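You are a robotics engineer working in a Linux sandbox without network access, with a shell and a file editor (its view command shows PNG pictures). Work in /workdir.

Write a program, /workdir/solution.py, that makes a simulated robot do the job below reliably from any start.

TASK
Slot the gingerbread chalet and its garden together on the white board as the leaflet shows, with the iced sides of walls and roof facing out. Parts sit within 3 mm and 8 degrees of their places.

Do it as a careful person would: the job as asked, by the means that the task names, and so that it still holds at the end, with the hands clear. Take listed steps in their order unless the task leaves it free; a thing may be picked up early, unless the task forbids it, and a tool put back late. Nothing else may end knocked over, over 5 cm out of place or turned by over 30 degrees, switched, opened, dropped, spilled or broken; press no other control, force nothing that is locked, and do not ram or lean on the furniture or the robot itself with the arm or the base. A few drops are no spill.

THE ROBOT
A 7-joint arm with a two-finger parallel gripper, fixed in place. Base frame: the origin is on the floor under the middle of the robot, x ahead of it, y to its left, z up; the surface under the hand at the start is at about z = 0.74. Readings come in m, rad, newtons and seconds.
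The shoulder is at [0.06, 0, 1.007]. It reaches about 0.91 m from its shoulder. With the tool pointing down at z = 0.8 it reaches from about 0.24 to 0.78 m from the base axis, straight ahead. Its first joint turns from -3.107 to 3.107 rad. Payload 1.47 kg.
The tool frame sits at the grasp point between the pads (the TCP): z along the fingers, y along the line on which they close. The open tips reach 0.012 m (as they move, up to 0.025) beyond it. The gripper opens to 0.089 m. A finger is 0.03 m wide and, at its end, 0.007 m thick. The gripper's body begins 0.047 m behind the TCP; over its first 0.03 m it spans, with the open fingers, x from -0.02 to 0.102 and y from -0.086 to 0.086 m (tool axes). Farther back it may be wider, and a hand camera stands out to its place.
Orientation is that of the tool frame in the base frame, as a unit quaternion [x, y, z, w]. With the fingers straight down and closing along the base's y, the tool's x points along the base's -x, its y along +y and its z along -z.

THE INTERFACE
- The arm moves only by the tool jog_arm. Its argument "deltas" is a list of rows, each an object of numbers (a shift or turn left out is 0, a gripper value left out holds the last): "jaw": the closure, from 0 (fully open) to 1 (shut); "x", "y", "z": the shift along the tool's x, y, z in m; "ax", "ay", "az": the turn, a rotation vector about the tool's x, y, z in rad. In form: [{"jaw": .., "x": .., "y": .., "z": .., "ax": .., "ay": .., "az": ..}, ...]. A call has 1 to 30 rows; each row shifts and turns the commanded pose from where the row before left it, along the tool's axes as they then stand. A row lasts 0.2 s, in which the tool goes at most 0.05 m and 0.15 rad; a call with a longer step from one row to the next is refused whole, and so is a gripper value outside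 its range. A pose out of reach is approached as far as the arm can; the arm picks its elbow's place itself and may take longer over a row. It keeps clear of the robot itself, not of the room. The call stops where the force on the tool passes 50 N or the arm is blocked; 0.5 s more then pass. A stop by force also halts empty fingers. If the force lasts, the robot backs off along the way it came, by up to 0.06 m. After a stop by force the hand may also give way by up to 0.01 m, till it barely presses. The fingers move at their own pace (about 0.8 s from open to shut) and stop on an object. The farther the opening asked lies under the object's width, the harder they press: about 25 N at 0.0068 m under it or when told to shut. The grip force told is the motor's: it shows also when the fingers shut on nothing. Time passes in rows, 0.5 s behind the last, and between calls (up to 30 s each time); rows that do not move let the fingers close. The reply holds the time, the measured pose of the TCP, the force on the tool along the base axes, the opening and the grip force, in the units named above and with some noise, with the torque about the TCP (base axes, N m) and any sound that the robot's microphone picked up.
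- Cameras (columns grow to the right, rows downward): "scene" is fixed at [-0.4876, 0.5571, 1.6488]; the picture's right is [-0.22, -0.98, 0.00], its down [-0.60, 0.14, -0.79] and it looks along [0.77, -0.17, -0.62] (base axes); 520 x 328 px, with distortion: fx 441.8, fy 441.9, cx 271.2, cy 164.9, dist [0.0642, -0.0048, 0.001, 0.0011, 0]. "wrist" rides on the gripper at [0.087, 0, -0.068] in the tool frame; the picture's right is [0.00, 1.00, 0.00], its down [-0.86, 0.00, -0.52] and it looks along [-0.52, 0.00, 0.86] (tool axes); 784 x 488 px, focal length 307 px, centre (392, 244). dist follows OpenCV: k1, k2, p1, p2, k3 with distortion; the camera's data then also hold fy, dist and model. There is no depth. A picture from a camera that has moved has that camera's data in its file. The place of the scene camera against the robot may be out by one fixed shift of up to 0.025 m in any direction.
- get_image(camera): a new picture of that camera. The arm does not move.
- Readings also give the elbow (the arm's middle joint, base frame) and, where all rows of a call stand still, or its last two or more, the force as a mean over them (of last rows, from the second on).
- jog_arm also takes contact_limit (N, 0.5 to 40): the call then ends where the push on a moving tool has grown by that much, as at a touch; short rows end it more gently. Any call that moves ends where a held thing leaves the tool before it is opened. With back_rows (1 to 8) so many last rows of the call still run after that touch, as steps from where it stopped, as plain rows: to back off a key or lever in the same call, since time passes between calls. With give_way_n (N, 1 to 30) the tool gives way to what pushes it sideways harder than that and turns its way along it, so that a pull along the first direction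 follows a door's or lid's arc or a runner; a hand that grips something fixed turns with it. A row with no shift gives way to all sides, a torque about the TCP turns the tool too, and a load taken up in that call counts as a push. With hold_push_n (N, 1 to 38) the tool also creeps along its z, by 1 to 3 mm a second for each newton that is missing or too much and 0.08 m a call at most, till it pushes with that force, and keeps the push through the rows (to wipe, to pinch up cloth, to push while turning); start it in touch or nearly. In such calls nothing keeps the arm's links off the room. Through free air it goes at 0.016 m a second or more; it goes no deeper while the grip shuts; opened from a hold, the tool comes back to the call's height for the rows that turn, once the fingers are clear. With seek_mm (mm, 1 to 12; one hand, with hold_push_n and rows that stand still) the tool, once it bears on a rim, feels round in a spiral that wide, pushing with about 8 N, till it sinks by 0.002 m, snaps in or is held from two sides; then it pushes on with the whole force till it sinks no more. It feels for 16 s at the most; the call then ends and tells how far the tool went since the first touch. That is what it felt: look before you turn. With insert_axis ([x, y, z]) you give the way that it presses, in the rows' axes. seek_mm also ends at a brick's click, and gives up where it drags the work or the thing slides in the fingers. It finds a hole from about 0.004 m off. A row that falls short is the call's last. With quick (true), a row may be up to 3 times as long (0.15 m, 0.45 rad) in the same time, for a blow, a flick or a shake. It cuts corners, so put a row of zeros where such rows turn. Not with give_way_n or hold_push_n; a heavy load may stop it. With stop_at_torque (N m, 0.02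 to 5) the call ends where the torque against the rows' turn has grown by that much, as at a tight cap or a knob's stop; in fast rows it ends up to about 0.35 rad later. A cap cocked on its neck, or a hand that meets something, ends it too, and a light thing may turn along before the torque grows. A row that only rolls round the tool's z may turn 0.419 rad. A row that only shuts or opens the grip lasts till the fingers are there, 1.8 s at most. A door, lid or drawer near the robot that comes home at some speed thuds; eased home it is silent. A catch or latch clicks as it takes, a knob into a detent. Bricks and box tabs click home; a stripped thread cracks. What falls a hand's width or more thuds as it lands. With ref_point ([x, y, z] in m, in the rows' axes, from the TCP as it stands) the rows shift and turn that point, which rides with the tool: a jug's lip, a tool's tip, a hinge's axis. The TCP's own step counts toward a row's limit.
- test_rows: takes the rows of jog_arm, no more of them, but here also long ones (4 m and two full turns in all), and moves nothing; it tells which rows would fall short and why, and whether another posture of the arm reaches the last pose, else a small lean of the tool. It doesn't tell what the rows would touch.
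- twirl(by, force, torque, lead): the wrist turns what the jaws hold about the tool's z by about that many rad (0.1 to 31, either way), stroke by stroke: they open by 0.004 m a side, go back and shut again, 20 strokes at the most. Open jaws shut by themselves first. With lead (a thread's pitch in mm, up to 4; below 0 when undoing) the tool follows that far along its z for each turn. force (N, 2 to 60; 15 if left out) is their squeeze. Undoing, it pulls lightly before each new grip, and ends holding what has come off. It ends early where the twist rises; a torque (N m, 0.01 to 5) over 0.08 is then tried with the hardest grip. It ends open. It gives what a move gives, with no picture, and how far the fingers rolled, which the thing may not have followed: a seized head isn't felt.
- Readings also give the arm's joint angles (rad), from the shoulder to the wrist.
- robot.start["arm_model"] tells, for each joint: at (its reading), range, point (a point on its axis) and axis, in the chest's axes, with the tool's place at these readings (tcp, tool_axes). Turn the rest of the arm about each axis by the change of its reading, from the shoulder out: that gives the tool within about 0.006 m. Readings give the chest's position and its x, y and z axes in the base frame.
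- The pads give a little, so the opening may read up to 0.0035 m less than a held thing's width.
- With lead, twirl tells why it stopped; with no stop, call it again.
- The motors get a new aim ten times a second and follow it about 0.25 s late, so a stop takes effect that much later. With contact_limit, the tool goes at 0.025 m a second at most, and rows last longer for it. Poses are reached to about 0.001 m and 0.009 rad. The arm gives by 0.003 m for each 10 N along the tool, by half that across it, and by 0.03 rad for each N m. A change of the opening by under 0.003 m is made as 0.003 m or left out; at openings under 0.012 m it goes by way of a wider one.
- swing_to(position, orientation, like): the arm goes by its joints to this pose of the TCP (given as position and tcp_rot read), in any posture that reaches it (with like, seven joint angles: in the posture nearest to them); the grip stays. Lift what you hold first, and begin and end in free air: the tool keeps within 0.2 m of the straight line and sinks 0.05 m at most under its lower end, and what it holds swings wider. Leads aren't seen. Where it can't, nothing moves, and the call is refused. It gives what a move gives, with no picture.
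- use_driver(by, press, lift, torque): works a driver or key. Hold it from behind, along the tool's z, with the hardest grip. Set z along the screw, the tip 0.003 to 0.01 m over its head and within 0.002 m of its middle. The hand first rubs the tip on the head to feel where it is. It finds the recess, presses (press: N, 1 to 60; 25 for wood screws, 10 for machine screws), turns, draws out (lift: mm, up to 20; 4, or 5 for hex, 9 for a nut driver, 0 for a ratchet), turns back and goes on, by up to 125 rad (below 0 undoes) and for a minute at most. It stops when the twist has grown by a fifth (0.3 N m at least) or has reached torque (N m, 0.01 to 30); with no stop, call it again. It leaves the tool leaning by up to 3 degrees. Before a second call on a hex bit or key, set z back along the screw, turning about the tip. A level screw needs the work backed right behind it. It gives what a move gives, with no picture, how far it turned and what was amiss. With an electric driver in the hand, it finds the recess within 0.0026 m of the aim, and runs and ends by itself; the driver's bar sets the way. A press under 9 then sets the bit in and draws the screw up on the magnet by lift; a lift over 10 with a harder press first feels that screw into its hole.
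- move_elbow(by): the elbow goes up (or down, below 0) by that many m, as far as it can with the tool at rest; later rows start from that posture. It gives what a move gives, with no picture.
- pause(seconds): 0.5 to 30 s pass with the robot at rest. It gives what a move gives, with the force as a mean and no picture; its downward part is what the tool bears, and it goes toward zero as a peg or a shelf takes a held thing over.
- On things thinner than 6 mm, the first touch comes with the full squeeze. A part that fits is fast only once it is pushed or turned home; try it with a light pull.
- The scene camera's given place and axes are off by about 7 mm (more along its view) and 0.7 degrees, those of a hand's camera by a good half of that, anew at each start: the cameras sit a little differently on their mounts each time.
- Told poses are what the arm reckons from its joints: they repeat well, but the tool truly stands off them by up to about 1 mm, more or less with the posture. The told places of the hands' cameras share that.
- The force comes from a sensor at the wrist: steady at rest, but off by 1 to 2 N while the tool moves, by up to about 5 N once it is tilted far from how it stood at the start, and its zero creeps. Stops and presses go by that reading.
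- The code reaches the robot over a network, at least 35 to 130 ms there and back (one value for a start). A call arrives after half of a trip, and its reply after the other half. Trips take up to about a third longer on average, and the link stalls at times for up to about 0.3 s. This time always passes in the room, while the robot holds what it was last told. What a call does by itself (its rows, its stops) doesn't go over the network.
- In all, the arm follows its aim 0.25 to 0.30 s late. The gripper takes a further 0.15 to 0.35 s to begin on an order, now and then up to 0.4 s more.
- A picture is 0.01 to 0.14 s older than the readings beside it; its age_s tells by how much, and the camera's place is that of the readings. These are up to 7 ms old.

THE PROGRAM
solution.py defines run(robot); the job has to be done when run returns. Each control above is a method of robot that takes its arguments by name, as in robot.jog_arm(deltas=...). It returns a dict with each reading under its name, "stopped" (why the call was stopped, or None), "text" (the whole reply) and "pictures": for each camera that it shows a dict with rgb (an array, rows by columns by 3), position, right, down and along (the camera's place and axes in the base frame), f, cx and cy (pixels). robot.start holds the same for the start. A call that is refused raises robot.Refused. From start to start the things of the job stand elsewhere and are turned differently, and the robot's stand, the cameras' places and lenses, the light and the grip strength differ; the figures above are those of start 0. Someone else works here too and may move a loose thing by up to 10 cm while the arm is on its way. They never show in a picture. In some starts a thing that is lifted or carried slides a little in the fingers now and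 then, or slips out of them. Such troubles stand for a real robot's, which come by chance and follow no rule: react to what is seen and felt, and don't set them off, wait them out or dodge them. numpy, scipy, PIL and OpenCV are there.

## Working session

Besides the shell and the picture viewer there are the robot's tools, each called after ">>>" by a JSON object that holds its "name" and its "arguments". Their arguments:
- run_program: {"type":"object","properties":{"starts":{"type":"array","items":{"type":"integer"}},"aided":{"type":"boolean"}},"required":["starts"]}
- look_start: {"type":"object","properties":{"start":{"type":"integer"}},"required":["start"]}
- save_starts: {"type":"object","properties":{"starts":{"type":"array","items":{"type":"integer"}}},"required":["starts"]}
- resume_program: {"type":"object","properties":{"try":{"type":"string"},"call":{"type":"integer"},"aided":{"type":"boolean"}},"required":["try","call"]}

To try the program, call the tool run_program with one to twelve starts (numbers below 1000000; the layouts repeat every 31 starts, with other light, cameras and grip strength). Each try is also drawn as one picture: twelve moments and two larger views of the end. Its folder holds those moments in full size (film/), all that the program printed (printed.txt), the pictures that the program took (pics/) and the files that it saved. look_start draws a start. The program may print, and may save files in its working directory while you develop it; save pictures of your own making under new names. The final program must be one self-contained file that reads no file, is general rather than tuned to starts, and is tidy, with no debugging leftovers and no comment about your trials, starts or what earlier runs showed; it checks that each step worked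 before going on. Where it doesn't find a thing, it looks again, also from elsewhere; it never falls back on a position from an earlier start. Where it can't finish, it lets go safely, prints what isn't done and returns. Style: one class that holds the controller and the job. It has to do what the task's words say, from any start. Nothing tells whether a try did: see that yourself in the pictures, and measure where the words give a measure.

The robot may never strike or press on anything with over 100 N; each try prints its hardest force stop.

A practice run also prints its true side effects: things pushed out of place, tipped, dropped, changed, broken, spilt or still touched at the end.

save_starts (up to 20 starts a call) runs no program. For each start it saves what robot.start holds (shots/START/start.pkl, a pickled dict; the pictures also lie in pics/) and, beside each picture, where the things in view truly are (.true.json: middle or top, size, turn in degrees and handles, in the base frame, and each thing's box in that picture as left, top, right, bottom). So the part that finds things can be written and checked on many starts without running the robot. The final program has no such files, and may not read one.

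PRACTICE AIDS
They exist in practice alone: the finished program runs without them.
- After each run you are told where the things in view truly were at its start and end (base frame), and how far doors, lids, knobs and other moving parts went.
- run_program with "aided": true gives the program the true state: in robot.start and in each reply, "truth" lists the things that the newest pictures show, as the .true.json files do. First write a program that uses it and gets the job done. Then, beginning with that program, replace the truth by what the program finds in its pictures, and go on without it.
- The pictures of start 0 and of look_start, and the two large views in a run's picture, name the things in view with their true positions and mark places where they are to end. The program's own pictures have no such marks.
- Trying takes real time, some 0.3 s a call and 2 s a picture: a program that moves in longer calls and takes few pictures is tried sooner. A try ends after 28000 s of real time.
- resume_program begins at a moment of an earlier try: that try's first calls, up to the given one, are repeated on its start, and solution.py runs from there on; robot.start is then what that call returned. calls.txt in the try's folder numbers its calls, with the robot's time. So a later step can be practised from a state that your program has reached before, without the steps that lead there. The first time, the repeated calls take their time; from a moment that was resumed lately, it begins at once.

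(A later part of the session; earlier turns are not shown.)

>>> {"name": "run_program", "arguments": {"starts": [403,404,405,406,407,408,409,410,411,412,413,414]}}

```text
start 403: the program ran to its end; ended at 1349 s after 1017 calls; force stops 0; side effects: none; picture: runs/061_start403/film.png
truly, at the start (base frame, m): gingerbread board middle [0.462, 0.318, 0.748], turned -46.0 degrees; gingerbread side wall middle [0.201, 0.411, 0.783], turned -29.0 degrees; gingerbread gable middle [0.245, 0.49, 0.798], turned -29.0 degrees; gingerbread side wall middle [0.223, 0.45, 0.783], turned -29.0 degrees; gingerbread gable middle [0.267, 0.529, 0.798], turned -29.0 degrees; gingerbread roof plank middle [0.573, -0.007, 0.744], turned 64.0 degrees; gingerbread roof plank middle [0.553, 0.107, 0.744], turned 43.0 degrees; gingerbread roof plank middle [0.607, 0.149, 0.744], turned 47.0 degrees; gingerbread roof plank middle [0.707, 0.284, 0.744], turned 51.0 degrees; sugar ridge beam middle [0.782, 0.15, 0.746], turned 31.0 degrees; red-dotted fir half middle [0.354, 0.64, 0.789], turned -46.0 degrees; white-dotted fir half middle [0.402, 0.59, 0.784], turned -46.0 degrees; red-dotted fir half middle [0.451, 0.54, 0.789], turned -46.0 degrees; white-dotted fir half middle [0.5, 0.489, 0.784], turned -46.0 degrees; gingerbread chimney middle [0.428, 0.481, 0.759], turned 127.0 degrees; marzipan toadstool middle [0.643, 0.233, 0.759], turned -168.0 degrees
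truly, at the end (base frame, m): gingerbread board middle [0.462, 0.318, 0.748], turned -46.0 degrees; gingerbread side wall middle [0.513, 0.302, 0.777], turned 44.0 degrees; gingerbread gable middle [0.45, 0.306, 0.802], turned -46.0 degrees; gingerbread side wall middle [0.449, 0.368, 0.777], turned -136.0 degrees; gingerbread gable middle [0.511, 0.364, 0.802], turned 134.0 degrees; gingerbread roof plank middle [0.462, 0.355, 0.834], turned 134.0 degrees; gingerbread roof plank middle [0.519, 0.295, 0.819], turned 134.0 degrees; gingerbread roof plank middle [0.442, 0.375, 0.819], turned 134.0 degrees; gingerbread roof plank middle [0.499, 0.316, 0.834], turned 134.0 degrees; sugar ridge beam middle [0.481, 0.336, 0.845], turned 134.0 degrees; red-dotted fir half middle [0.485, 0.205, 0.783], turned -46.0 degrees; white-dotted fir half middle [0.35, 0.344, 0.788], turned -136.0 degrees; red-dotted fir half middle [0.35, 0.344, 0.783], turned -46.0 degrees; white-dotted fir half middle [0.485, 0.204, 0.788], turned -136.0 degrees; gingerbread chimney middle [0.48, 0.336, 0.862], turned 44.0 degrees; marzipan toadstool middle [0.435, 0.241, 0.766], turned 146.0 degrees
done

start 404: the program ran to its end; ended at 2014 s after 1750 calls; force stops 0; side effects: none; picture: runs/061_start404/film.png
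truly, at the start (base frame, m): gingerbread board middle [0.45, -0.08, 0.748], turned -89.0 degrees; gingerbread side wall middle [0.325, 0.159, 0.783], turned -86.0 degrees; gingerbread gable middle [0.415, 0.165, 0.798], turned -86.0 degrees; gingerbread side wall middle [0.37, 0.162, 0.783], turned -86.0 degrees; gingerbread gable middle [0.46, 0.168, 0.798], turned -86.0 degrees; gingerbread roof plank middle [0.292, -0.408, 0.744], turned 167.0 degrees; gingerbread roof plank middle [0.363, -0.336, 0.744], turned -7.0 degrees; gingerbread roof plank middle [0.29, -0.249, 0.744], turned 11.0 degrees; gingerbread roof plank middle [0.437, -0.331, 0.744], turned -166.0 degrees; sugar ridge beam middle [0.567, -0.311, 0.746], turned -2.0 degrees; red-dotted fir half middle [0.613, 0.134, 0.789], turned -89.0 degrees; white-dotted fir half middle [0.614, 0.064, 0.784], turned -89.0 degrees; red-dotted fir half middle [0.615, -0.006, 0.789], turned -89.0 degrees; white-dotted fir half middle [0.616, -0.076, 0.784], turned -89.0 degrees; gingerbread chimney middle [0.545, 0.115, 0.759], turned 111.0 degrees; marzipan toadstool middle [0.297, -0.169, 0.759], turned -85.0 degrees
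truly, at the end (base frame, m): gingerbread board middle [0.45, -0.08, 0.748], turned -89.0 degrees; gingerbread side wall middle [0.476, -0.125, 0.777], turned 1.0 degrees; gingerbread gable middle [0.433, -0.08, 0.802], turned -89.0 degrees; gingerbread side wall middle [0.475, -0.033, 0.777], turned -179.0 degrees; gingerbread gable middle [0.518, -0.078, 0.802], turned 91.0 degrees; gingerbread roof plank middle [0.475, -0.052, 0.834], turned -89.0 degrees; gingerbread roof plank middle [0.476, -0.135, 0.819], turned 91.0 degrees; gingerbread roof plank middle [0.475, -0.106, 0.834], turned 91.0 degrees; gingerbread roof plank middle [0.474, -0.023, 0.819], turned -89.0 degrees; sugar ridge beam middle [0.476, -0.079, 0.845], turned -89.0 degrees; red-dotted fir half middle [0.387, 0.017, 0.783], turned 91.0 degrees; white-dotted fir half middle [0.387, 0.017, 0.788], turned -179.0 degrees; red-dotted fir half middle [0.39, -0.178, 0.783], turned 91.0 degrees; white-dotted fir half middle [0.39, -0.178, 0.788], turned -179.0 degrees; gingerbread chimney middle [0.476, -0.08, 0.862], turned 91.0 degrees; marzipan toadstool middle [0.379, -0.117, 0.766], turned 65.0 degrees
the plank does not go in
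done

start 405: the program ran to its end; ended at 1454 s after 1117 calls; force stops 0; side effects: none; picture: runs/061_start405/film.png
truly, at the start (base frame, m): gingerbread board middle [0.433, 0.282, 0.748], turned 32.0 degrees; gingerbread side wall middle [0.259, 0.441, 0.783], turned -44.0 degrees; gingerbread gable middle [0.322, 0.506, 0.798], turned -44.0 degrees; gingerbread side wall middle [0.291, 0.474, 0.783], turned -44.0 degrees; gingerbread gable middle [0.353, 0.538, 0.798], turned -44.0 degrees; gingerbread roof plank middle [0.552, 0.012, 0.744], turned 27.0 degrees; gingerbread roof plank middle [0.73, 0.251, 0.744], turned 110.0 degrees; gingerbread roof plank middle [0.605, 0.138, 0.744], turned -142.0 degrees; gingerbread roof plank middle [0.65, 0.185, 0.744], turned 41.0 degrees; sugar ridge beam middle [0.848, 0.19, 0.746], turned -161.0 degrees; red-dotted fir half middle [0.459, 0.564, 0.789], turned -47.0 degrees; white-dotted fir half middle [0.506, 0.512, 0.784], turned -47.0 degrees; red-dotted fir half middle [0.554, 0.461, 0.789], turned -47.0 degrees; white-dotted fir half middle [0.601, 0.409, 0.784], turned -47.0 degrees; gingerbread chimney middle [0.566, 0.1, 0.759], turned 141.0 degrees; marzipan toadstool middle [0.442, 0.067, 0.759], turned -26.0 degrees
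truly, at the end (base frame, m): gingerbread board middle [0.434, 0.282, 0.748], turned 32.0 degrees; gingerbread side wall middle [0.381, 0.279, 0.777], turned -58.0 degrees; gingerbread gable middle [0.443, 0.268, 0.802], turned 32.0 degrees; gingerbread side wall middle [0.459, 0.328, 0.777], turned 122.0 degrees; gingerbread gable middle [0.398, 0.339, 0.802], turned -148.0 degrees; gingerbread roof plank middle [0.444, 0.318, 0.834], turned -148.0 degrees; gingerbread roof plank middle [0.398, 0.29, 0.834], turned 32.0 degrees; gingerbread roof plank middle [0.374, 0.274, 0.819], turned -148.0 degrees; gingerbread roof plank middle [0.467, 0.334, 0.819], turned -148.0 degrees; sugar ridge beam middle [0.42, 0.304, 0.845], turned -148.0 degrees; red-dotted fir half middle [0.385, 0.178, 0.783], turned 32.0 degrees; white-dotted fir half middle [0.385, 0.178, 0.788], turned 122.0 degrees; red-dotted fir half middle [0.549, 0.281, 0.783], turned -148.0 degrees; white-dotted fir half middle [0.549, 0.281, 0.788], turned 123.0 degrees; gingerbread chimney middle [0.42, 0.305, 0.862], turned 122.0 degrees; marzipan toadstool middle [0.503, 0.241, 0.766], turned -85.0 degrees
done

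start 406: the program ran to its end; ended at 1523 s after 1209 calls; force stops 0; side effects: none; picture: runs/061_start406/film.png
truly, at the start (base frame, m): gingerbread board middle [0.35, 0.401, 0.748], turned -44.0 degrees; gingerbread side wall middle [0.098, 0.47, 0.783], turned -42.0 degrees; gingerbread gable middle [0.158, 0.537, 0.798], turned -42.0 degrees; gingerbread side wall middle [0.128, 0.504, 0.783], turned -42.0 degrees; gingerbread gable middle [0.188, 0.571, 0.798], turned -42.0 degrees; gingerbread roof plank middle [0.426, 0.152, 0.744], turned 52.0 degrees; gingerbread roof plank middle [0.477, 0.194, 0.744], turned 43.0 degrees; gingerbread roof plank middle [0.524, 0.23, 0.744], turned 52.0 degrees; gingerbread roof plank middle [0.555, 0.295, 0.744], turned 42.0 degrees; sugar ridge beam middle [0.589, 0.327, 0.746], turned -138.0 degrees; red-dotted fir half middle [0.354, 0.641, 0.789], turned -42.0 degrees; white-dotted fir half middle [0.406, 0.594, 0.784], turned -42.0 degrees; red-dotted fir half middle [0.458, 0.548, 0.789], turned -42.0 degrees; white-dotted fir half middle [0.51, 0.501, 0.784], turned -42.0 degrees; gingerbread chimney middle [0.462, 0.288, 0.75], turned 54.0 degrees; marzipan toadstool middle [0.444, 0.505, 0.759], turned -43.0 degrees
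truly, at the end (base frame, m): gingerbread board middle [0.35, 0.401, 0.748], turned -44.0 degrees; gingerbread side wall middle [0.335, 0.451, 0.777], turned -134.0 degrees; gingerbread gable middle [0.338, 0.389, 0.802], turned -44.0 degrees; gingerbread side wall middle [0.401, 0.387, 0.777], turned 46.0 degrees; gingerbread gable middle [0.397, 0.449, 0.802], turned 136.0 degrees; gingerbread roof plank middle [0.349, 0.438, 0.834], turned -44.0 degrees; gingerbread roof plank middle [0.407, 0.38, 0.819], turned -44.0 degrees; gingerbread roof plank middle [0.387, 0.401, 0.834], turned -44.0 degrees; gingerbread roof plank middle [0.327, 0.457, 0.819], turned -44.0 degrees; sugar ridge beam middle [0.368, 0.42, 0.845], turned 136.0 degrees; red-dotted fir half middle [0.376, 0.289, 0.783], turned -44.0 degrees; white-dotted fir half middle [0.377, 0.289, 0.788], turned -134.0 degrees; red-dotted fir half middle [0.237, 0.424, 0.783], turned -44.0 degrees; white-dotted fir half middle [0.237, 0.424, 0.788], turned -134.0 degrees; gingerbread chimney middle [0.368, 0.42, 0.862], turned -134.0 degrees; marzipan toadstool middle [0.325, 0.324, 0.766], turned 153.0 degrees
done

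start 407: the program ran to its end; ended at 2310 s after 1648 calls; force stops 0; side effects: none; picture: runs/061_start407/film.png
truly, at the start (base frame, m): gingerbread board middle [0.298, 0.349, 0.748], turned -41.0 degrees; gingerbread side wall middle [0.097, 0.487, 0.783], turned -39.0 degrees; gingerbread gable middle [0.154, 0.557, 0.798], turned -39.0 degrees; gingerbread side wall middle [0.125, 0.522, 0.783], turned -39.0 degrees; gingerbread gable middle [0.182, 0.591, 0.798], turned -39.0 degrees; gingerbread roof plank middle [0.412, 0.077, 0.744], turned 50.0 degrees; gingerbread roof plank middle [0.425, 0.162, 0.744], turned 44.0 degrees; gingerbread roof plank middle [0.491, 0.187, 0.744], turned 47.0 degrees; gingerbread roof plank middle [0.526, 0.222, 0.744], turned 45.0 degrees; sugar ridge beam middle [0.632, 0.364, 0.746], turned 47.0 degrees; red-dotted fir half middle [0.308, 0.662, 0.789], turned -53.0 degrees; white-dotted fir half middle [0.35, 0.606, 0.784], turned -53.0 degrees; red-dotted fir half middle [0.392, 0.55, 0.789], turned -53.0 degrees; white-dotted fir half middle [0.434, 0.494, 0.784], turned -53.0 degrees; gingerbread chimney middle [0.604, 0.167, 0.75], turned -33.0 degrees; marzipan toadstool middle [0.494, 0.13, 0.759], turned -134.0 degrees
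truly, at the end (base frame, m): gingerbread board middle [0.298, 0.349, 0.748], turned -41.0 degrees; gingerbread side wall middle [0.35, 0.338, 0.777], turned 49.0 degrees; gingerbread gable middle [0.287, 0.337, 0.802], turned -41.0 degrees; gingerbread side wall middle [0.28, 0.399, 0.777], turned -131.0 degrees; gingerbread gable middle [0.342, 0.4, 0.802], turned 139.0 degrees; gingerbread roof plank middle [0.294, 0.386, 0.834], turned -41.0 degrees; gingerbread roof plank middle [0.335, 0.351, 0.834], turned -41.0 degrees; gingerbread roof plank middle [0.357, 0.332, 0.819], turned 139.0 degrees; gingerbread roof plank middle [0.273, 0.405, 0.819], turned 139.0 degrees; sugar ridge beam middle [0.315, 0.369, 0.845], turned -41.0 degrees; red-dotted fir half middle [0.331, 0.238, 0.783], turned -41.0 degrees; white-dotted fir half middle [0.184, 0.366, 0.788], turned 49.0 degrees; red-dotted fir half middle [0.184, 0.365, 0.783], turned -41.0 degrees; white-dotted fir half middle [0.331, 0.239, 0.788], turned -131.0 degrees; gingerbread chimney middle [0.315, 0.369, 0.862], turned 49.0 degrees; marzipan toadstool middle [0.278, 0.271, 0.766], turned -22.0 degrees
the white_fir slipped out of the fingers
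the white_fir slipped out of the fingers
done

start 408: the program ran to its end; ended at 1235 s after 1039 calls; force stops 0; side effects: none; picture: runs/061_start408/film.png
truly, at the start (base frame, m): gingerbread board middle [0.315, 0.336, 0.748], turned -48.0 degrees; gingerbread side wall middle [0.075, 0.482, 0.783], turned -46.0 degrees; gingerbread gable middle [0.14, 0.544, 0.798], turned -46.0 degrees; gingerbread side wall middle [0.108, 0.513, 0.783], turned -46.0 degrees; gingerbread gable middle [0.173, 0.575, 0.798], turned -46.0 degrees; gingerbread roof plank middle [0.398, 0.08, 0.744], turned -152.0 degrees; gingerbread roof plank middle [0.465, 0.114, 0.744], turned 42.0 degrees; gingerbread roof plank middle [0.499, 0.173, 0.744], turned 49.0 degrees; gingerbread roof plank middle [0.535, 0.231, 0.744], turned 43.0 degrees; sugar ridge beam middle [0.676, 0.245, 0.746], turned -16.0 degrees; red-dotted fir half middle [0.278, 0.632, 0.789], turned -45.0 degrees; white-dotted fir half middle [0.327, 0.583, 0.784], turned -45.0 degrees; red-dotted fir half middle [0.377, 0.533, 0.789], turned -45.0 degrees; white-dotted fir half middle [0.426, 0.483, 0.784], turned -45.0 degrees; gingerbread chimney middle [0.562, 0.262, 0.759], turned 9.0 degrees; marzipan toadstool middle [0.343, 0.646, 0.759], turned 14.0 degrees
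truly, at the end (base frame, m): gingerbread board middle [0.315, 0.336, 0.748], turned -48.0 degrees; gingerbread side wall middle [0.304, 0.388, 0.777], turned -138.0 degrees; gingerbread gable middle [0.303, 0.325, 0.802], turned -48.0 degrees; gingerbread side wall middle [0.365, 0.319, 0.777], turned 42.0 degrees; gingerbread gable middle [0.365, 0.381, 0.802], turned 132.0 degrees; gingerbread roof plank middle [0.371, 0.312, 0.819], turned 132.0 degrees; gingerbread roof plank middle [0.316, 0.373, 0.834], turned -48.0 degrees; gingerbread roof plank middle [0.297, 0.395, 0.819], turned 132.0 degrees; gingerbread roof plank middle [0.352, 0.333, 0.834], turned -48.0 degrees; sugar ridge beam middle [0.335, 0.353, 0.845], turned -48.0 degrees; red-dotted fir half middle [0.334, 0.222, 0.783], turned -48.0 degrees; white-dotted fir half middle [0.204, 0.367, 0.788], turned -138.0 degrees; red-dotted fir half middle [0.205, 0.368, 0.783], turned -48.0 degrees; white-dotted fir half middle [0.334, 0.222, 0.788], turned -138.0 degrees; gingerbread chimney middle [0.335, 0.354, 0.862], turned -48.0 degrees; marzipan toadstool middle [0.285, 0.261, 0.766], turned -96.0 degrees
the plank is not where it was
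done

start 409: the program ran to its end; ended at 1375 s after 1103 calls; force stops 0; side effects: none; picture: runs/061_start409/film.png
truly, at the start (base frame, m): gingerbread board middle [0.282, 0.416, 0.748], turned -47.0 degrees; gingerbread side wall middle [0.035, 0.479, 0.783], turned -39.0 degrees; gingerbread gable middle [0.092, 0.549, 0.798], turned -39.0 degrees; gingerbread side wall middle [0.064, 0.514, 0.783], turned -39.0 degrees; gingerbread gable middle [0.12, 0.584, 0.798], turned -39.0 degrees; gingerbread roof plank middle [0.393, 0.118, 0.744], turned 33.0 degrees; gingerbread roof plank middle [0.595, 0.352, 0.744], turned -151.0 degrees; gingerbread roof plank middle [0.418, 0.234, 0.744], turned -119.0 degrees; gingerbread roof plank middle [0.251, 0.23, 0.744], turned 41.0 degrees; sugar ridge beam middle [0.456, 0.279, 0.746], turned -134.0 degrees; red-dotted fir half middle [0.275, 0.692, 0.789], turned -43.0 degrees; white-dotted fir half middle [0.326, 0.644, 0.784], turned -43.0 degrees; red-dotted fir half middle [0.377, 0.596, 0.789], turned -43.0 degrees; white-dotted fir half middle [0.428, 0.548, 0.784], turned -43.0 degrees; gingerbread chimney middle [0.187, 0.726, 0.759], turned 87.0 degrees; marzipan toadstool middle [0.582, 0.388, 0.767], turned 128.0 degrees
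truly, at the end (base frame, m): gingerbread board middle [0.282, 0.416, 0.748], turned -46.0 degrees; gingerbread side wall middle [0.269, 0.467, 0.777], turned -136.0 degrees; gingerbread gable middle [0.27, 0.405, 0.802], turned -46.0 degrees; gingerbread side wall middle [0.332, 0.4, 0.777], turned 44.0 degrees; gingerbread gable middle [0.331, 0.463, 0.802], turned 134.0 degrees; gingerbread roof plank middle [0.262, 0.474, 0.819], turned -46.0 degrees; gingerbread roof plank middle [0.319, 0.415, 0.834], turned 134.0 degrees; gingerbread roof plank middle [0.282, 0.453, 0.834], turned 134.0 degrees; gingerbread roof plank middle [0.339, 0.393, 0.819], turned 134.0 degrees; sugar ridge beam middle [0.301, 0.434, 0.845], turned 134.0 degrees; red-dotted fir half middle [0.304, 0.303, 0.783], turned -46.0 degrees; white-dotted fir half middle [0.304, 0.303, 0.788], turned -136.0 degrees; red-dotted fir half middle [0.17, 0.444, 0.783], turned -47.0 degrees; white-dotted fir half middle [0.17, 0.444, 0.788], turned -137.0 degrees; gingerbread chimney middle [0.301, 0.434, 0.862], turned -47.0 degrees; marzipan toadstool middle [0.255, 0.341, 0.766], turned -48.0 degrees
done

start 410: the program ran to its end; ended at 1982 s after 1541 calls; force stops 0; side effects: none; picture: runs/061_start410/film.png
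truly, at the start (base frame, m): gingerbread board middle [0.419, 0.307, 0.748], turned 35.0 degrees; gingerbread side wall middle [0.196, 0.403, 0.783], turned -27.0 degrees; gingerbread gable middle [0.237, 0.483, 0.798], turned -27.0 degrees; gingerbread side wall middle [0.217, 0.443, 0.783], turned -27.0 degrees; gingerbread gable middle [0.258, 0.523, 0.798], turned -27.0 degrees; gingerbread roof plank middle [0.517, 0.044, 0.744], turned 48.0 degrees; gingerbread roof plank middle [0.57, 0.147, 0.744], turned -121.0 degrees; gingerbread roof plank middle [0.727, 0.265, 0.744], turned 143.0 degrees; gingerbread roof plank middle [0.634, 0.206, 0.744], turned 48.0 degrees; sugar ridge beam middle [0.805, 0.164, 0.746], turned -56.0 degrees; red-dotted fir half middle [0.408, 0.614, 0.789], turned -47.0 degrees; white-dotted fir half middle [0.456, 0.563, 0.784], turned -47.0 degrees; red-dotted fir half middle [0.504, 0.512, 0.789], turned -47.0 degrees; white-dotted fir half middle [0.551, 0.46, 0.784], turned -47.0 degrees; gingerbread chimney middle [0.275, 0.354, 0.75], turned -143.0 degrees; marzipan toadstool middle [0.534, 0.031, 0.767], turned -102.0 degrees
truly, at the end (base frame, m): gingerbread board middle [0.419, 0.307, 0.748], turned 35.0 degrees; gingerbread side wall middle [0.367, 0.301, 0.777], turned -55.0 degrees; gingerbread gable middle [0.381, 0.362, 0.802], turned -145.0 degrees; gingerbread side wall middle [0.442, 0.354, 0.777], turned 125.0 degrees; gingerbread gable middle [0.429, 0.293, 0.802], turned 35.0 degrees; gingerbread roof plank middle [0.383, 0.312, 0.834], turned -145.0 degrees; gingerbread roof plank middle [0.427, 0.344, 0.834], turned 35.0 degrees; gingerbread roof plank middle [0.36, 0.296, 0.819], turned 35.0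 degrees; gingerbread roof plank middle [0.45, 0.36, 0.819], turned -145.0 degrees; sugar ridge beam middle [0.404, 0.328, 0.845], turned 35.0 degrees; red-dotted fir half middle [0.376, 0.2, 0.783], turned -145.0 degrees; white-dotted fir half middle [0.534, 0.312, 0.788], turned 125.0 degrees; red-dotted fir half middle [0.534, 0.312, 0.783], turned -145.0 degrees; white-dotted fir half middle [0.376, 0.2, 0.788], turned 126.0 degrees; gingerbread chimney middle [0.404, 0.328, 0.862], turned 126.0 degrees; marzipan toadstool middle [0.49, 0.268, 0.766], turned 84.0 degrees
the plank slipped out of the fingers
the beam is not where it was
done

start 411: the program ran to its end; ended at 1672 s after 1297 calls; force stops 0; side effects: none; picture: runs/061_start411/film.png
truly, at the start (base frame, m): gingerbread board middle [0.394, 0.366, 0.748], turned -48.0 degrees; gingerbread side wall middle [0.144, 0.444, 0.783], turned -44.0 degrees; gingerbread gable middle [0.206, 0.509, 0.798], turned -44.0 degrees; gingerbread side wall middle [0.175, 0.477, 0.783], turned -44.0 degrees; gingerbread gable middle [0.237, 0.542, 0.798], turned -44.0 degrees; gingerbread roof plank middle [0.373, 0.169, 0.744], turned -141.0 degrees; gingerbread roof plank middle [0.51, 0.138, 0.744], turned -116.0 degrees; gingerbread roof plank middle [0.56, 0.194, 0.744], turned 53.0 degrees; gingerbread roof plank middle [0.616, 0.25, 0.744], turned 55.0 degrees; sugar ridge beam middle [0.756, 0.249, 0.746], turned 139.0 degrees; red-dotted fir half middle [0.389, 0.595, 0.789], turned -42.0 degrees; white-dotted fir half middle [0.44, 0.548, 0.784], turned -42.0 degrees; red-dotted fir half middle [0.492, 0.501, 0.789], turned -42.0 degrees; white-dotted fir half middle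 [0.544, 0.454, 0.784], turned -42.0 degrees; gingerbread chimney middle [0.5, 0.238, 0.759], turned -41.0 degrees; marzipan toadstool middle [0.845, 0.208, 0.75], turned -129.0 degrees
truly, at the end (base frame, m): gingerbread board middle [0.394, 0.366, 0.748], turned -48.0 degrees; gingerbread side wall middle [0.444, 0.349, 0.777], turned 42.0 degrees; gingerbread gable middle [0.382, 0.355, 0.802], turned -48.0 degrees; gingerbread side wall middle [0.382, 0.417, 0.777], turned -138.0 degrees; gingerbread gable middle [0.444, 0.411, 0.802], turned 132.0 degrees; gingerbread roof plank middle [0.45, 0.342, 0.819], turned -48.0 degrees; gingerbread roof plank middle [0.395, 0.404, 0.834], turned -48.0 degrees; gingerbread roof plank middle [0.431, 0.363, 0.834], turned -48.0 degrees; gingerbread roof plank middle [0.376, 0.424, 0.819], turned 132.0 degrees; sugar ridge beam middle [0.414, 0.383, 0.845], turned 132.0 degrees; red-dotted fir half middle [0.283, 0.397, 0.783], turned 132.0 degrees; white-dotted fir half middle [0.283, 0.396, 0.788], turned -138.0 degrees; red-dotted fir half middle [0.413, 0.252, 0.783], turned 132.0 degrees; white-dotted fir half middle [0.413, 0.252, 0.788], turned -138.0 degrees; gingerbread chimney middle [0.414, 0.383, 0.862], turned 132.0 degrees; marzipan toadstool middle [0.365, 0.291, 0.766], turned 69.0 degrees
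the chimney is not where it was
done

start 412: the program ran to its end; ended at 1568 s after 1227 calls; force stops 0; side effects: none; picture: runs/061_start412/film.png
truly, at the start (base frame, m): gingerbread board middle [0.4, 0.354, 0.748], turned -49.0 degrees; gingerbread side wall middle [0.195, 0.493, 0.783], turned -38.0 degrees; gingerbread gable middle [0.251, 0.563, 0.798], turned -38.0 degrees; gingerbread side wall middle [0.223, 0.528, 0.783], turned -38.0 degrees; gingerbread gable middle [0.279, 0.599, 0.798], turned -38.0 degrees; gingerbread roof plank middle [0.424, 0.124, 0.744], turned 47.0 degrees; gingerbread roof plank middle [0.527, 0.109, 0.744], turned 34.0 degrees; gingerbread roof plank middle [0.566, 0.187, 0.744], turned 42.0 degrees; gingerbread roof plank middle [0.613, 0.241, 0.744], turned 47.0 degrees; sugar ridge beam middle [0.696, 0.277, 0.746], turned 88.0 degrees; red-dotted fir half middle [0.374, 0.654, 0.789], turned -44.0 degrees; white-dotted fir half middle [0.424, 0.605, 0.784], turned -44.0 degrees; red-dotted fir half middle [0.475, 0.556, 0.789], turned -44.0 degrees; white-dotted fir half middle [0.525, 0.507, 0.784], turned -44.0 degrees; gingerbread chimney middle [0.472, 0.445, 0.759], turned -103.0 degrees; marzipan toadstool middle [0.668, 0.175, 0.75], turned -77.0 degrees
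truly, at the end (base frame, m): gingerbread board middle [0.4, 0.354, 0.748], turned -49.0 degrees; gingerbread side wall middle [0.449, 0.336, 0.777], turned 41.0 degrees; gingerbread gable middle [0.387, 0.344, 0.802], turned -49.0 degrees; gingerbread side wall middle [0.389, 0.406, 0.777], turned -139.0 degrees; gingerbread gable middle [0.451, 0.399, 0.802], turned 131.0 degrees; gingerbread roof plank middle [0.455, 0.329, 0.819], turned 131.0 degrees; gingerbread roof plank middle [0.402, 0.392, 0.834], turned -49.0 degrees; gingerbread roof plank middle [0.383, 0.414, 0.819], turned 131.0 degrees; gingerbread roof plank middle [0.437, 0.351, 0.834], turned -49.0 degrees; sugar ridge beam middle [0.419, 0.372, 0.845], turned 131.0 degrees; red-dotted fir half middle [0.416, 0.241, 0.783], turned -49.0 degrees; white-dotted fir half middle [0.416, 0.241, 0.788], turned -139.0 degrees; red-dotted fir half middle [0.29, 0.388, 0.783], turned -49.0 degrees; white-dotted fir half middle [0.29, 0.388, 0.788], turned -139.0 degrees; gingerbread chimney middle [0.42, 0.372, 0.862], turned -140.0 degrees; marzipan toadstool middle [0.369, 0.28, 0.766], turned 106.0 degrees
done

start 413: the program ran to its end; ended at 1647 s after 1275 calls; force stops 0; side effects: none; picture: runs/061_start413/film.png
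truly, at the start (base frame, m): gingerbread board middle [0.394, 0.306, 0.748], turned -43.0 degrees; gingerbread side wall middle [0.139, 0.368, 0.783], turned -36.0 degrees; gingerbread gable middle [0.192, 0.44, 0.798], turned -36.0 degrees; gingerbread side wall middle [0.166, 0.404, 0.783], turned -36.0 degrees; gingerbread gable middle [0.219, 0.477, 0.798], turned -36.0 degrees; gingerbread roof plank middle [0.309, 0.158, 0.744], turned -129.0 degrees; gingerbread roof plank middle [0.498, 0.015, 0.744], turned 19.0 degrees; gingerbread roof plank middle [0.563, 0.082, 0.744], turned 38.0 degrees; gingerbread roof plank middle [0.614, 0.162, 0.744], turned 34.0 degrees; sugar ridge beam middle [0.644, 0.239, 0.746], turned 48.0 degrees; red-dotted fir half middle [0.36, 0.564, 0.789], turned -47.0 degrees; white-dotted fir half middle [0.408, 0.513, 0.784], turned -47.0 degrees; red-dotted fir half middle [0.456, 0.462, 0.789], turned -47.0 degrees; white-dotted fir half middle [0.505, 0.411, 0.784], turned -47.0 degrees; gingerbread chimney middle [0.704, 0.254, 0.759], turned -160.0 degrees; marzipan toadstool middle [0.364, 0.139, 0.759], turned 173.0 degrees
truly, at the end (base frame, m): gingerbread board middle [0.394, 0.306, 0.748], turned -43.0 degrees; gingerbread side wall middle [0.445, 0.294, 0.777], turned 47.0 degrees; gingerbread gable middle [0.383, 0.293, 0.802], turned -43.0 degrees; gingerbread side wall middle [0.378, 0.356, 0.777], turned -133.0 degrees; gingerbread gable middle [0.44, 0.355, 0.802], turned 137.0 degrees; gingerbread roof plank middle [0.432, 0.306, 0.834], turned -43.0 degrees; gingerbread roof plank middle [0.452, 0.286, 0.819], turned -43.0 degrees; gingerbread roof plank middle [0.392, 0.343, 0.834], turned -43.0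 degrees; gingerbread roof plank middle [0.37, 0.362, 0.819], turned -43.0 degrees; sugar ridge beam middle [0.412, 0.325, 0.845], turned -43.0 degrees; red-dotted fir half middle [0.281, 0.326, 0.783], turned 137.0 degrees; white-dotted fir half middle [0.281, 0.326, 0.788], turned -133.0 degrees; red-dotted fir half middle [0.423, 0.195, 0.783], turned 137.0 degrees; white-dotted fir half middle [0.424, 0.194, 0.788], turned -133.0 degrees; gingerbread chimney middle [0.412, 0.325, 0.862], turned 47.0 degrees; marzipan toadstool middle [0.372, 0.229, 0.766], turned 10.0 degrees
the chimney is not where it was
done

start 414: the program ran to its end; ended at 3416 s after 2821 calls; force stops 0; side effects: none; picture: runs/061_start414/film.png
truly, at the start (base frame, m): gingerbread board middle [0.364, 0.322, 0.748], turned -45.0 degrees; gingerbread side wall middle [0.135, 0.412, 0.783], turned -48.0 degrees; gingerbread gable middle [0.202, 0.473, 0.798], turned -48.0 degrees; gingerbread side wall middle [0.168, 0.442, 0.783], turned -48.0 degrees; gingerbread gable middle [0.235, 0.503, 0.798], turned -48.0 degrees; gingerbread roof plank middle [0.487, 0.042, 0.744], turned 46.0 degrees; gingerbread roof plank middle [0.646, 0.302, 0.744], turned 137.0 degrees; gingerbread roof plank middle [0.515, 0.156, 0.744], turned 48.0 degrees; gingerbread roof plank middle [0.579, 0.21, 0.744], turned 36.0 degrees; sugar ridge beam middle [0.718, 0.208, 0.746], turned 49.0 degrees; red-dotted fir half middle [0.319, 0.619, 0.789], turned -44.0 degrees; white-dotted fir half middle [0.37, 0.571, 0.784], turned -44.0 degrees; red-dotted fir half middle [0.42, 0.522, 0.789], turned -44.0 degrees; white-dotted fir half middle [0.47, 0.474, 0.784], turned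 -44.0 degrees; gingerbread chimney middle [0.572, 0.09, 0.759], turned 36.0 degrees; marzipan toadstool middle [0.223, 0.289, 0.759], turned 60.0 degrees
truly, at the end (base frame, m): gingerbread board middle [0.368, 0.318, 0.748], turned -45.0 degrees; gingerbread side wall middle [0.354, 0.368, 0.778], turned -135.0 degrees; gingerbread gable middle [0.357, 0.306, 0.802], turned -45.0 degrees; gingerbread side wall middle [0.419, 0.303, 0.778], turned 45.0 degrees; gingerbread gable middle [0.416, 0.365, 0.802], turned 135.0 degrees; gingerbread roof plank middle [0.58, 0.209, 0.744], turned 36.0 degrees; gingerbread roof plank middle [0.486, 0.044, 0.744], turned -179.0 degrees; gingerbread roof plank middle [0.425, 0.296, 0.819], turned 135.0 degrees; gingerbread roof plank middle [0.347, 0.375, 0.819], turned 135.0 degrees; sugar ridge beam middle [0.718, 0.208, 0.746], turned 49.0 degrees; red-dotted fir half middle [0.319, 0.619, 0.789], turned -44.0 degrees; white-dotted fir half middle [0.37, 0.571, 0.784], turned -44.0 degrees; red-dotted fir half middle [0.42, 0.522, 0.789], turned -44.0 degrees; gingerbread chimney middle [0.572, 0.09, 0.759], turned 36.0 degrees; marzipan toadstool middle [0.223, 0.289, 0.759], turned 60.0 degrees; red mailer left inner wall middle [0.624, 0.034, 0.741], turned to 0.0 degrees (shut 90.0, open 0.0)
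truly, parts that move: red mailer left inner wall turns from 90 (shut) to 0 (open) degrees: 0 at the start, 0 to 0 on the way, 0 at the end
the plank is not where it was
the plank does not go in
the plank is not where it was
the plank does not go in
the plank does not go in
the plank does not go in
the plank does not go in
the plank is not where it was
the plank does not go in
the plank does not go in
not done: lower roof planks, upper roof planks, ridge beam, chimney, red-dotted fir halves, white-dotted fir halves, toadstool
```

```bash
cd /workdir && md5sum solution.py final_061.py && wc -l solution.py && ls runs/061_start414 && cat runs/061_start414/printed.txt | head -60 && wc -l runs/061_start414/calls.txt && ls runs/061_start414/film
```

```text
a948796597c7b5a98091090689e33625  solution.py
a948796597c7b5a98091090689e33625  final_061.py
2263 solution.py
calls.txt
film
film.png
pics
printed.txt
solution.py
the plank is not where it was
the plank does not go in
the plank is not where it was
the plank does not go in
the plank does not go in
the plank does not go in
the plank does not go in
the plank is not where it was
the plank does not go in
the plank does not go in
not done: lower roof planks, upper roof planks, ridge beam, chimney, red-dotted fir halves, white-dotted fir halves, toadstool
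2821 runs/061_start414/calls.txt
00_0s.png
01_82s.png
02_207s.png
03_318s.png
04_483s.png
05_735s.png
06_1159s.png
07_1440s.png
08_1771s.png
09_2175s.png
10_2974s.png
11_3416s.png
```

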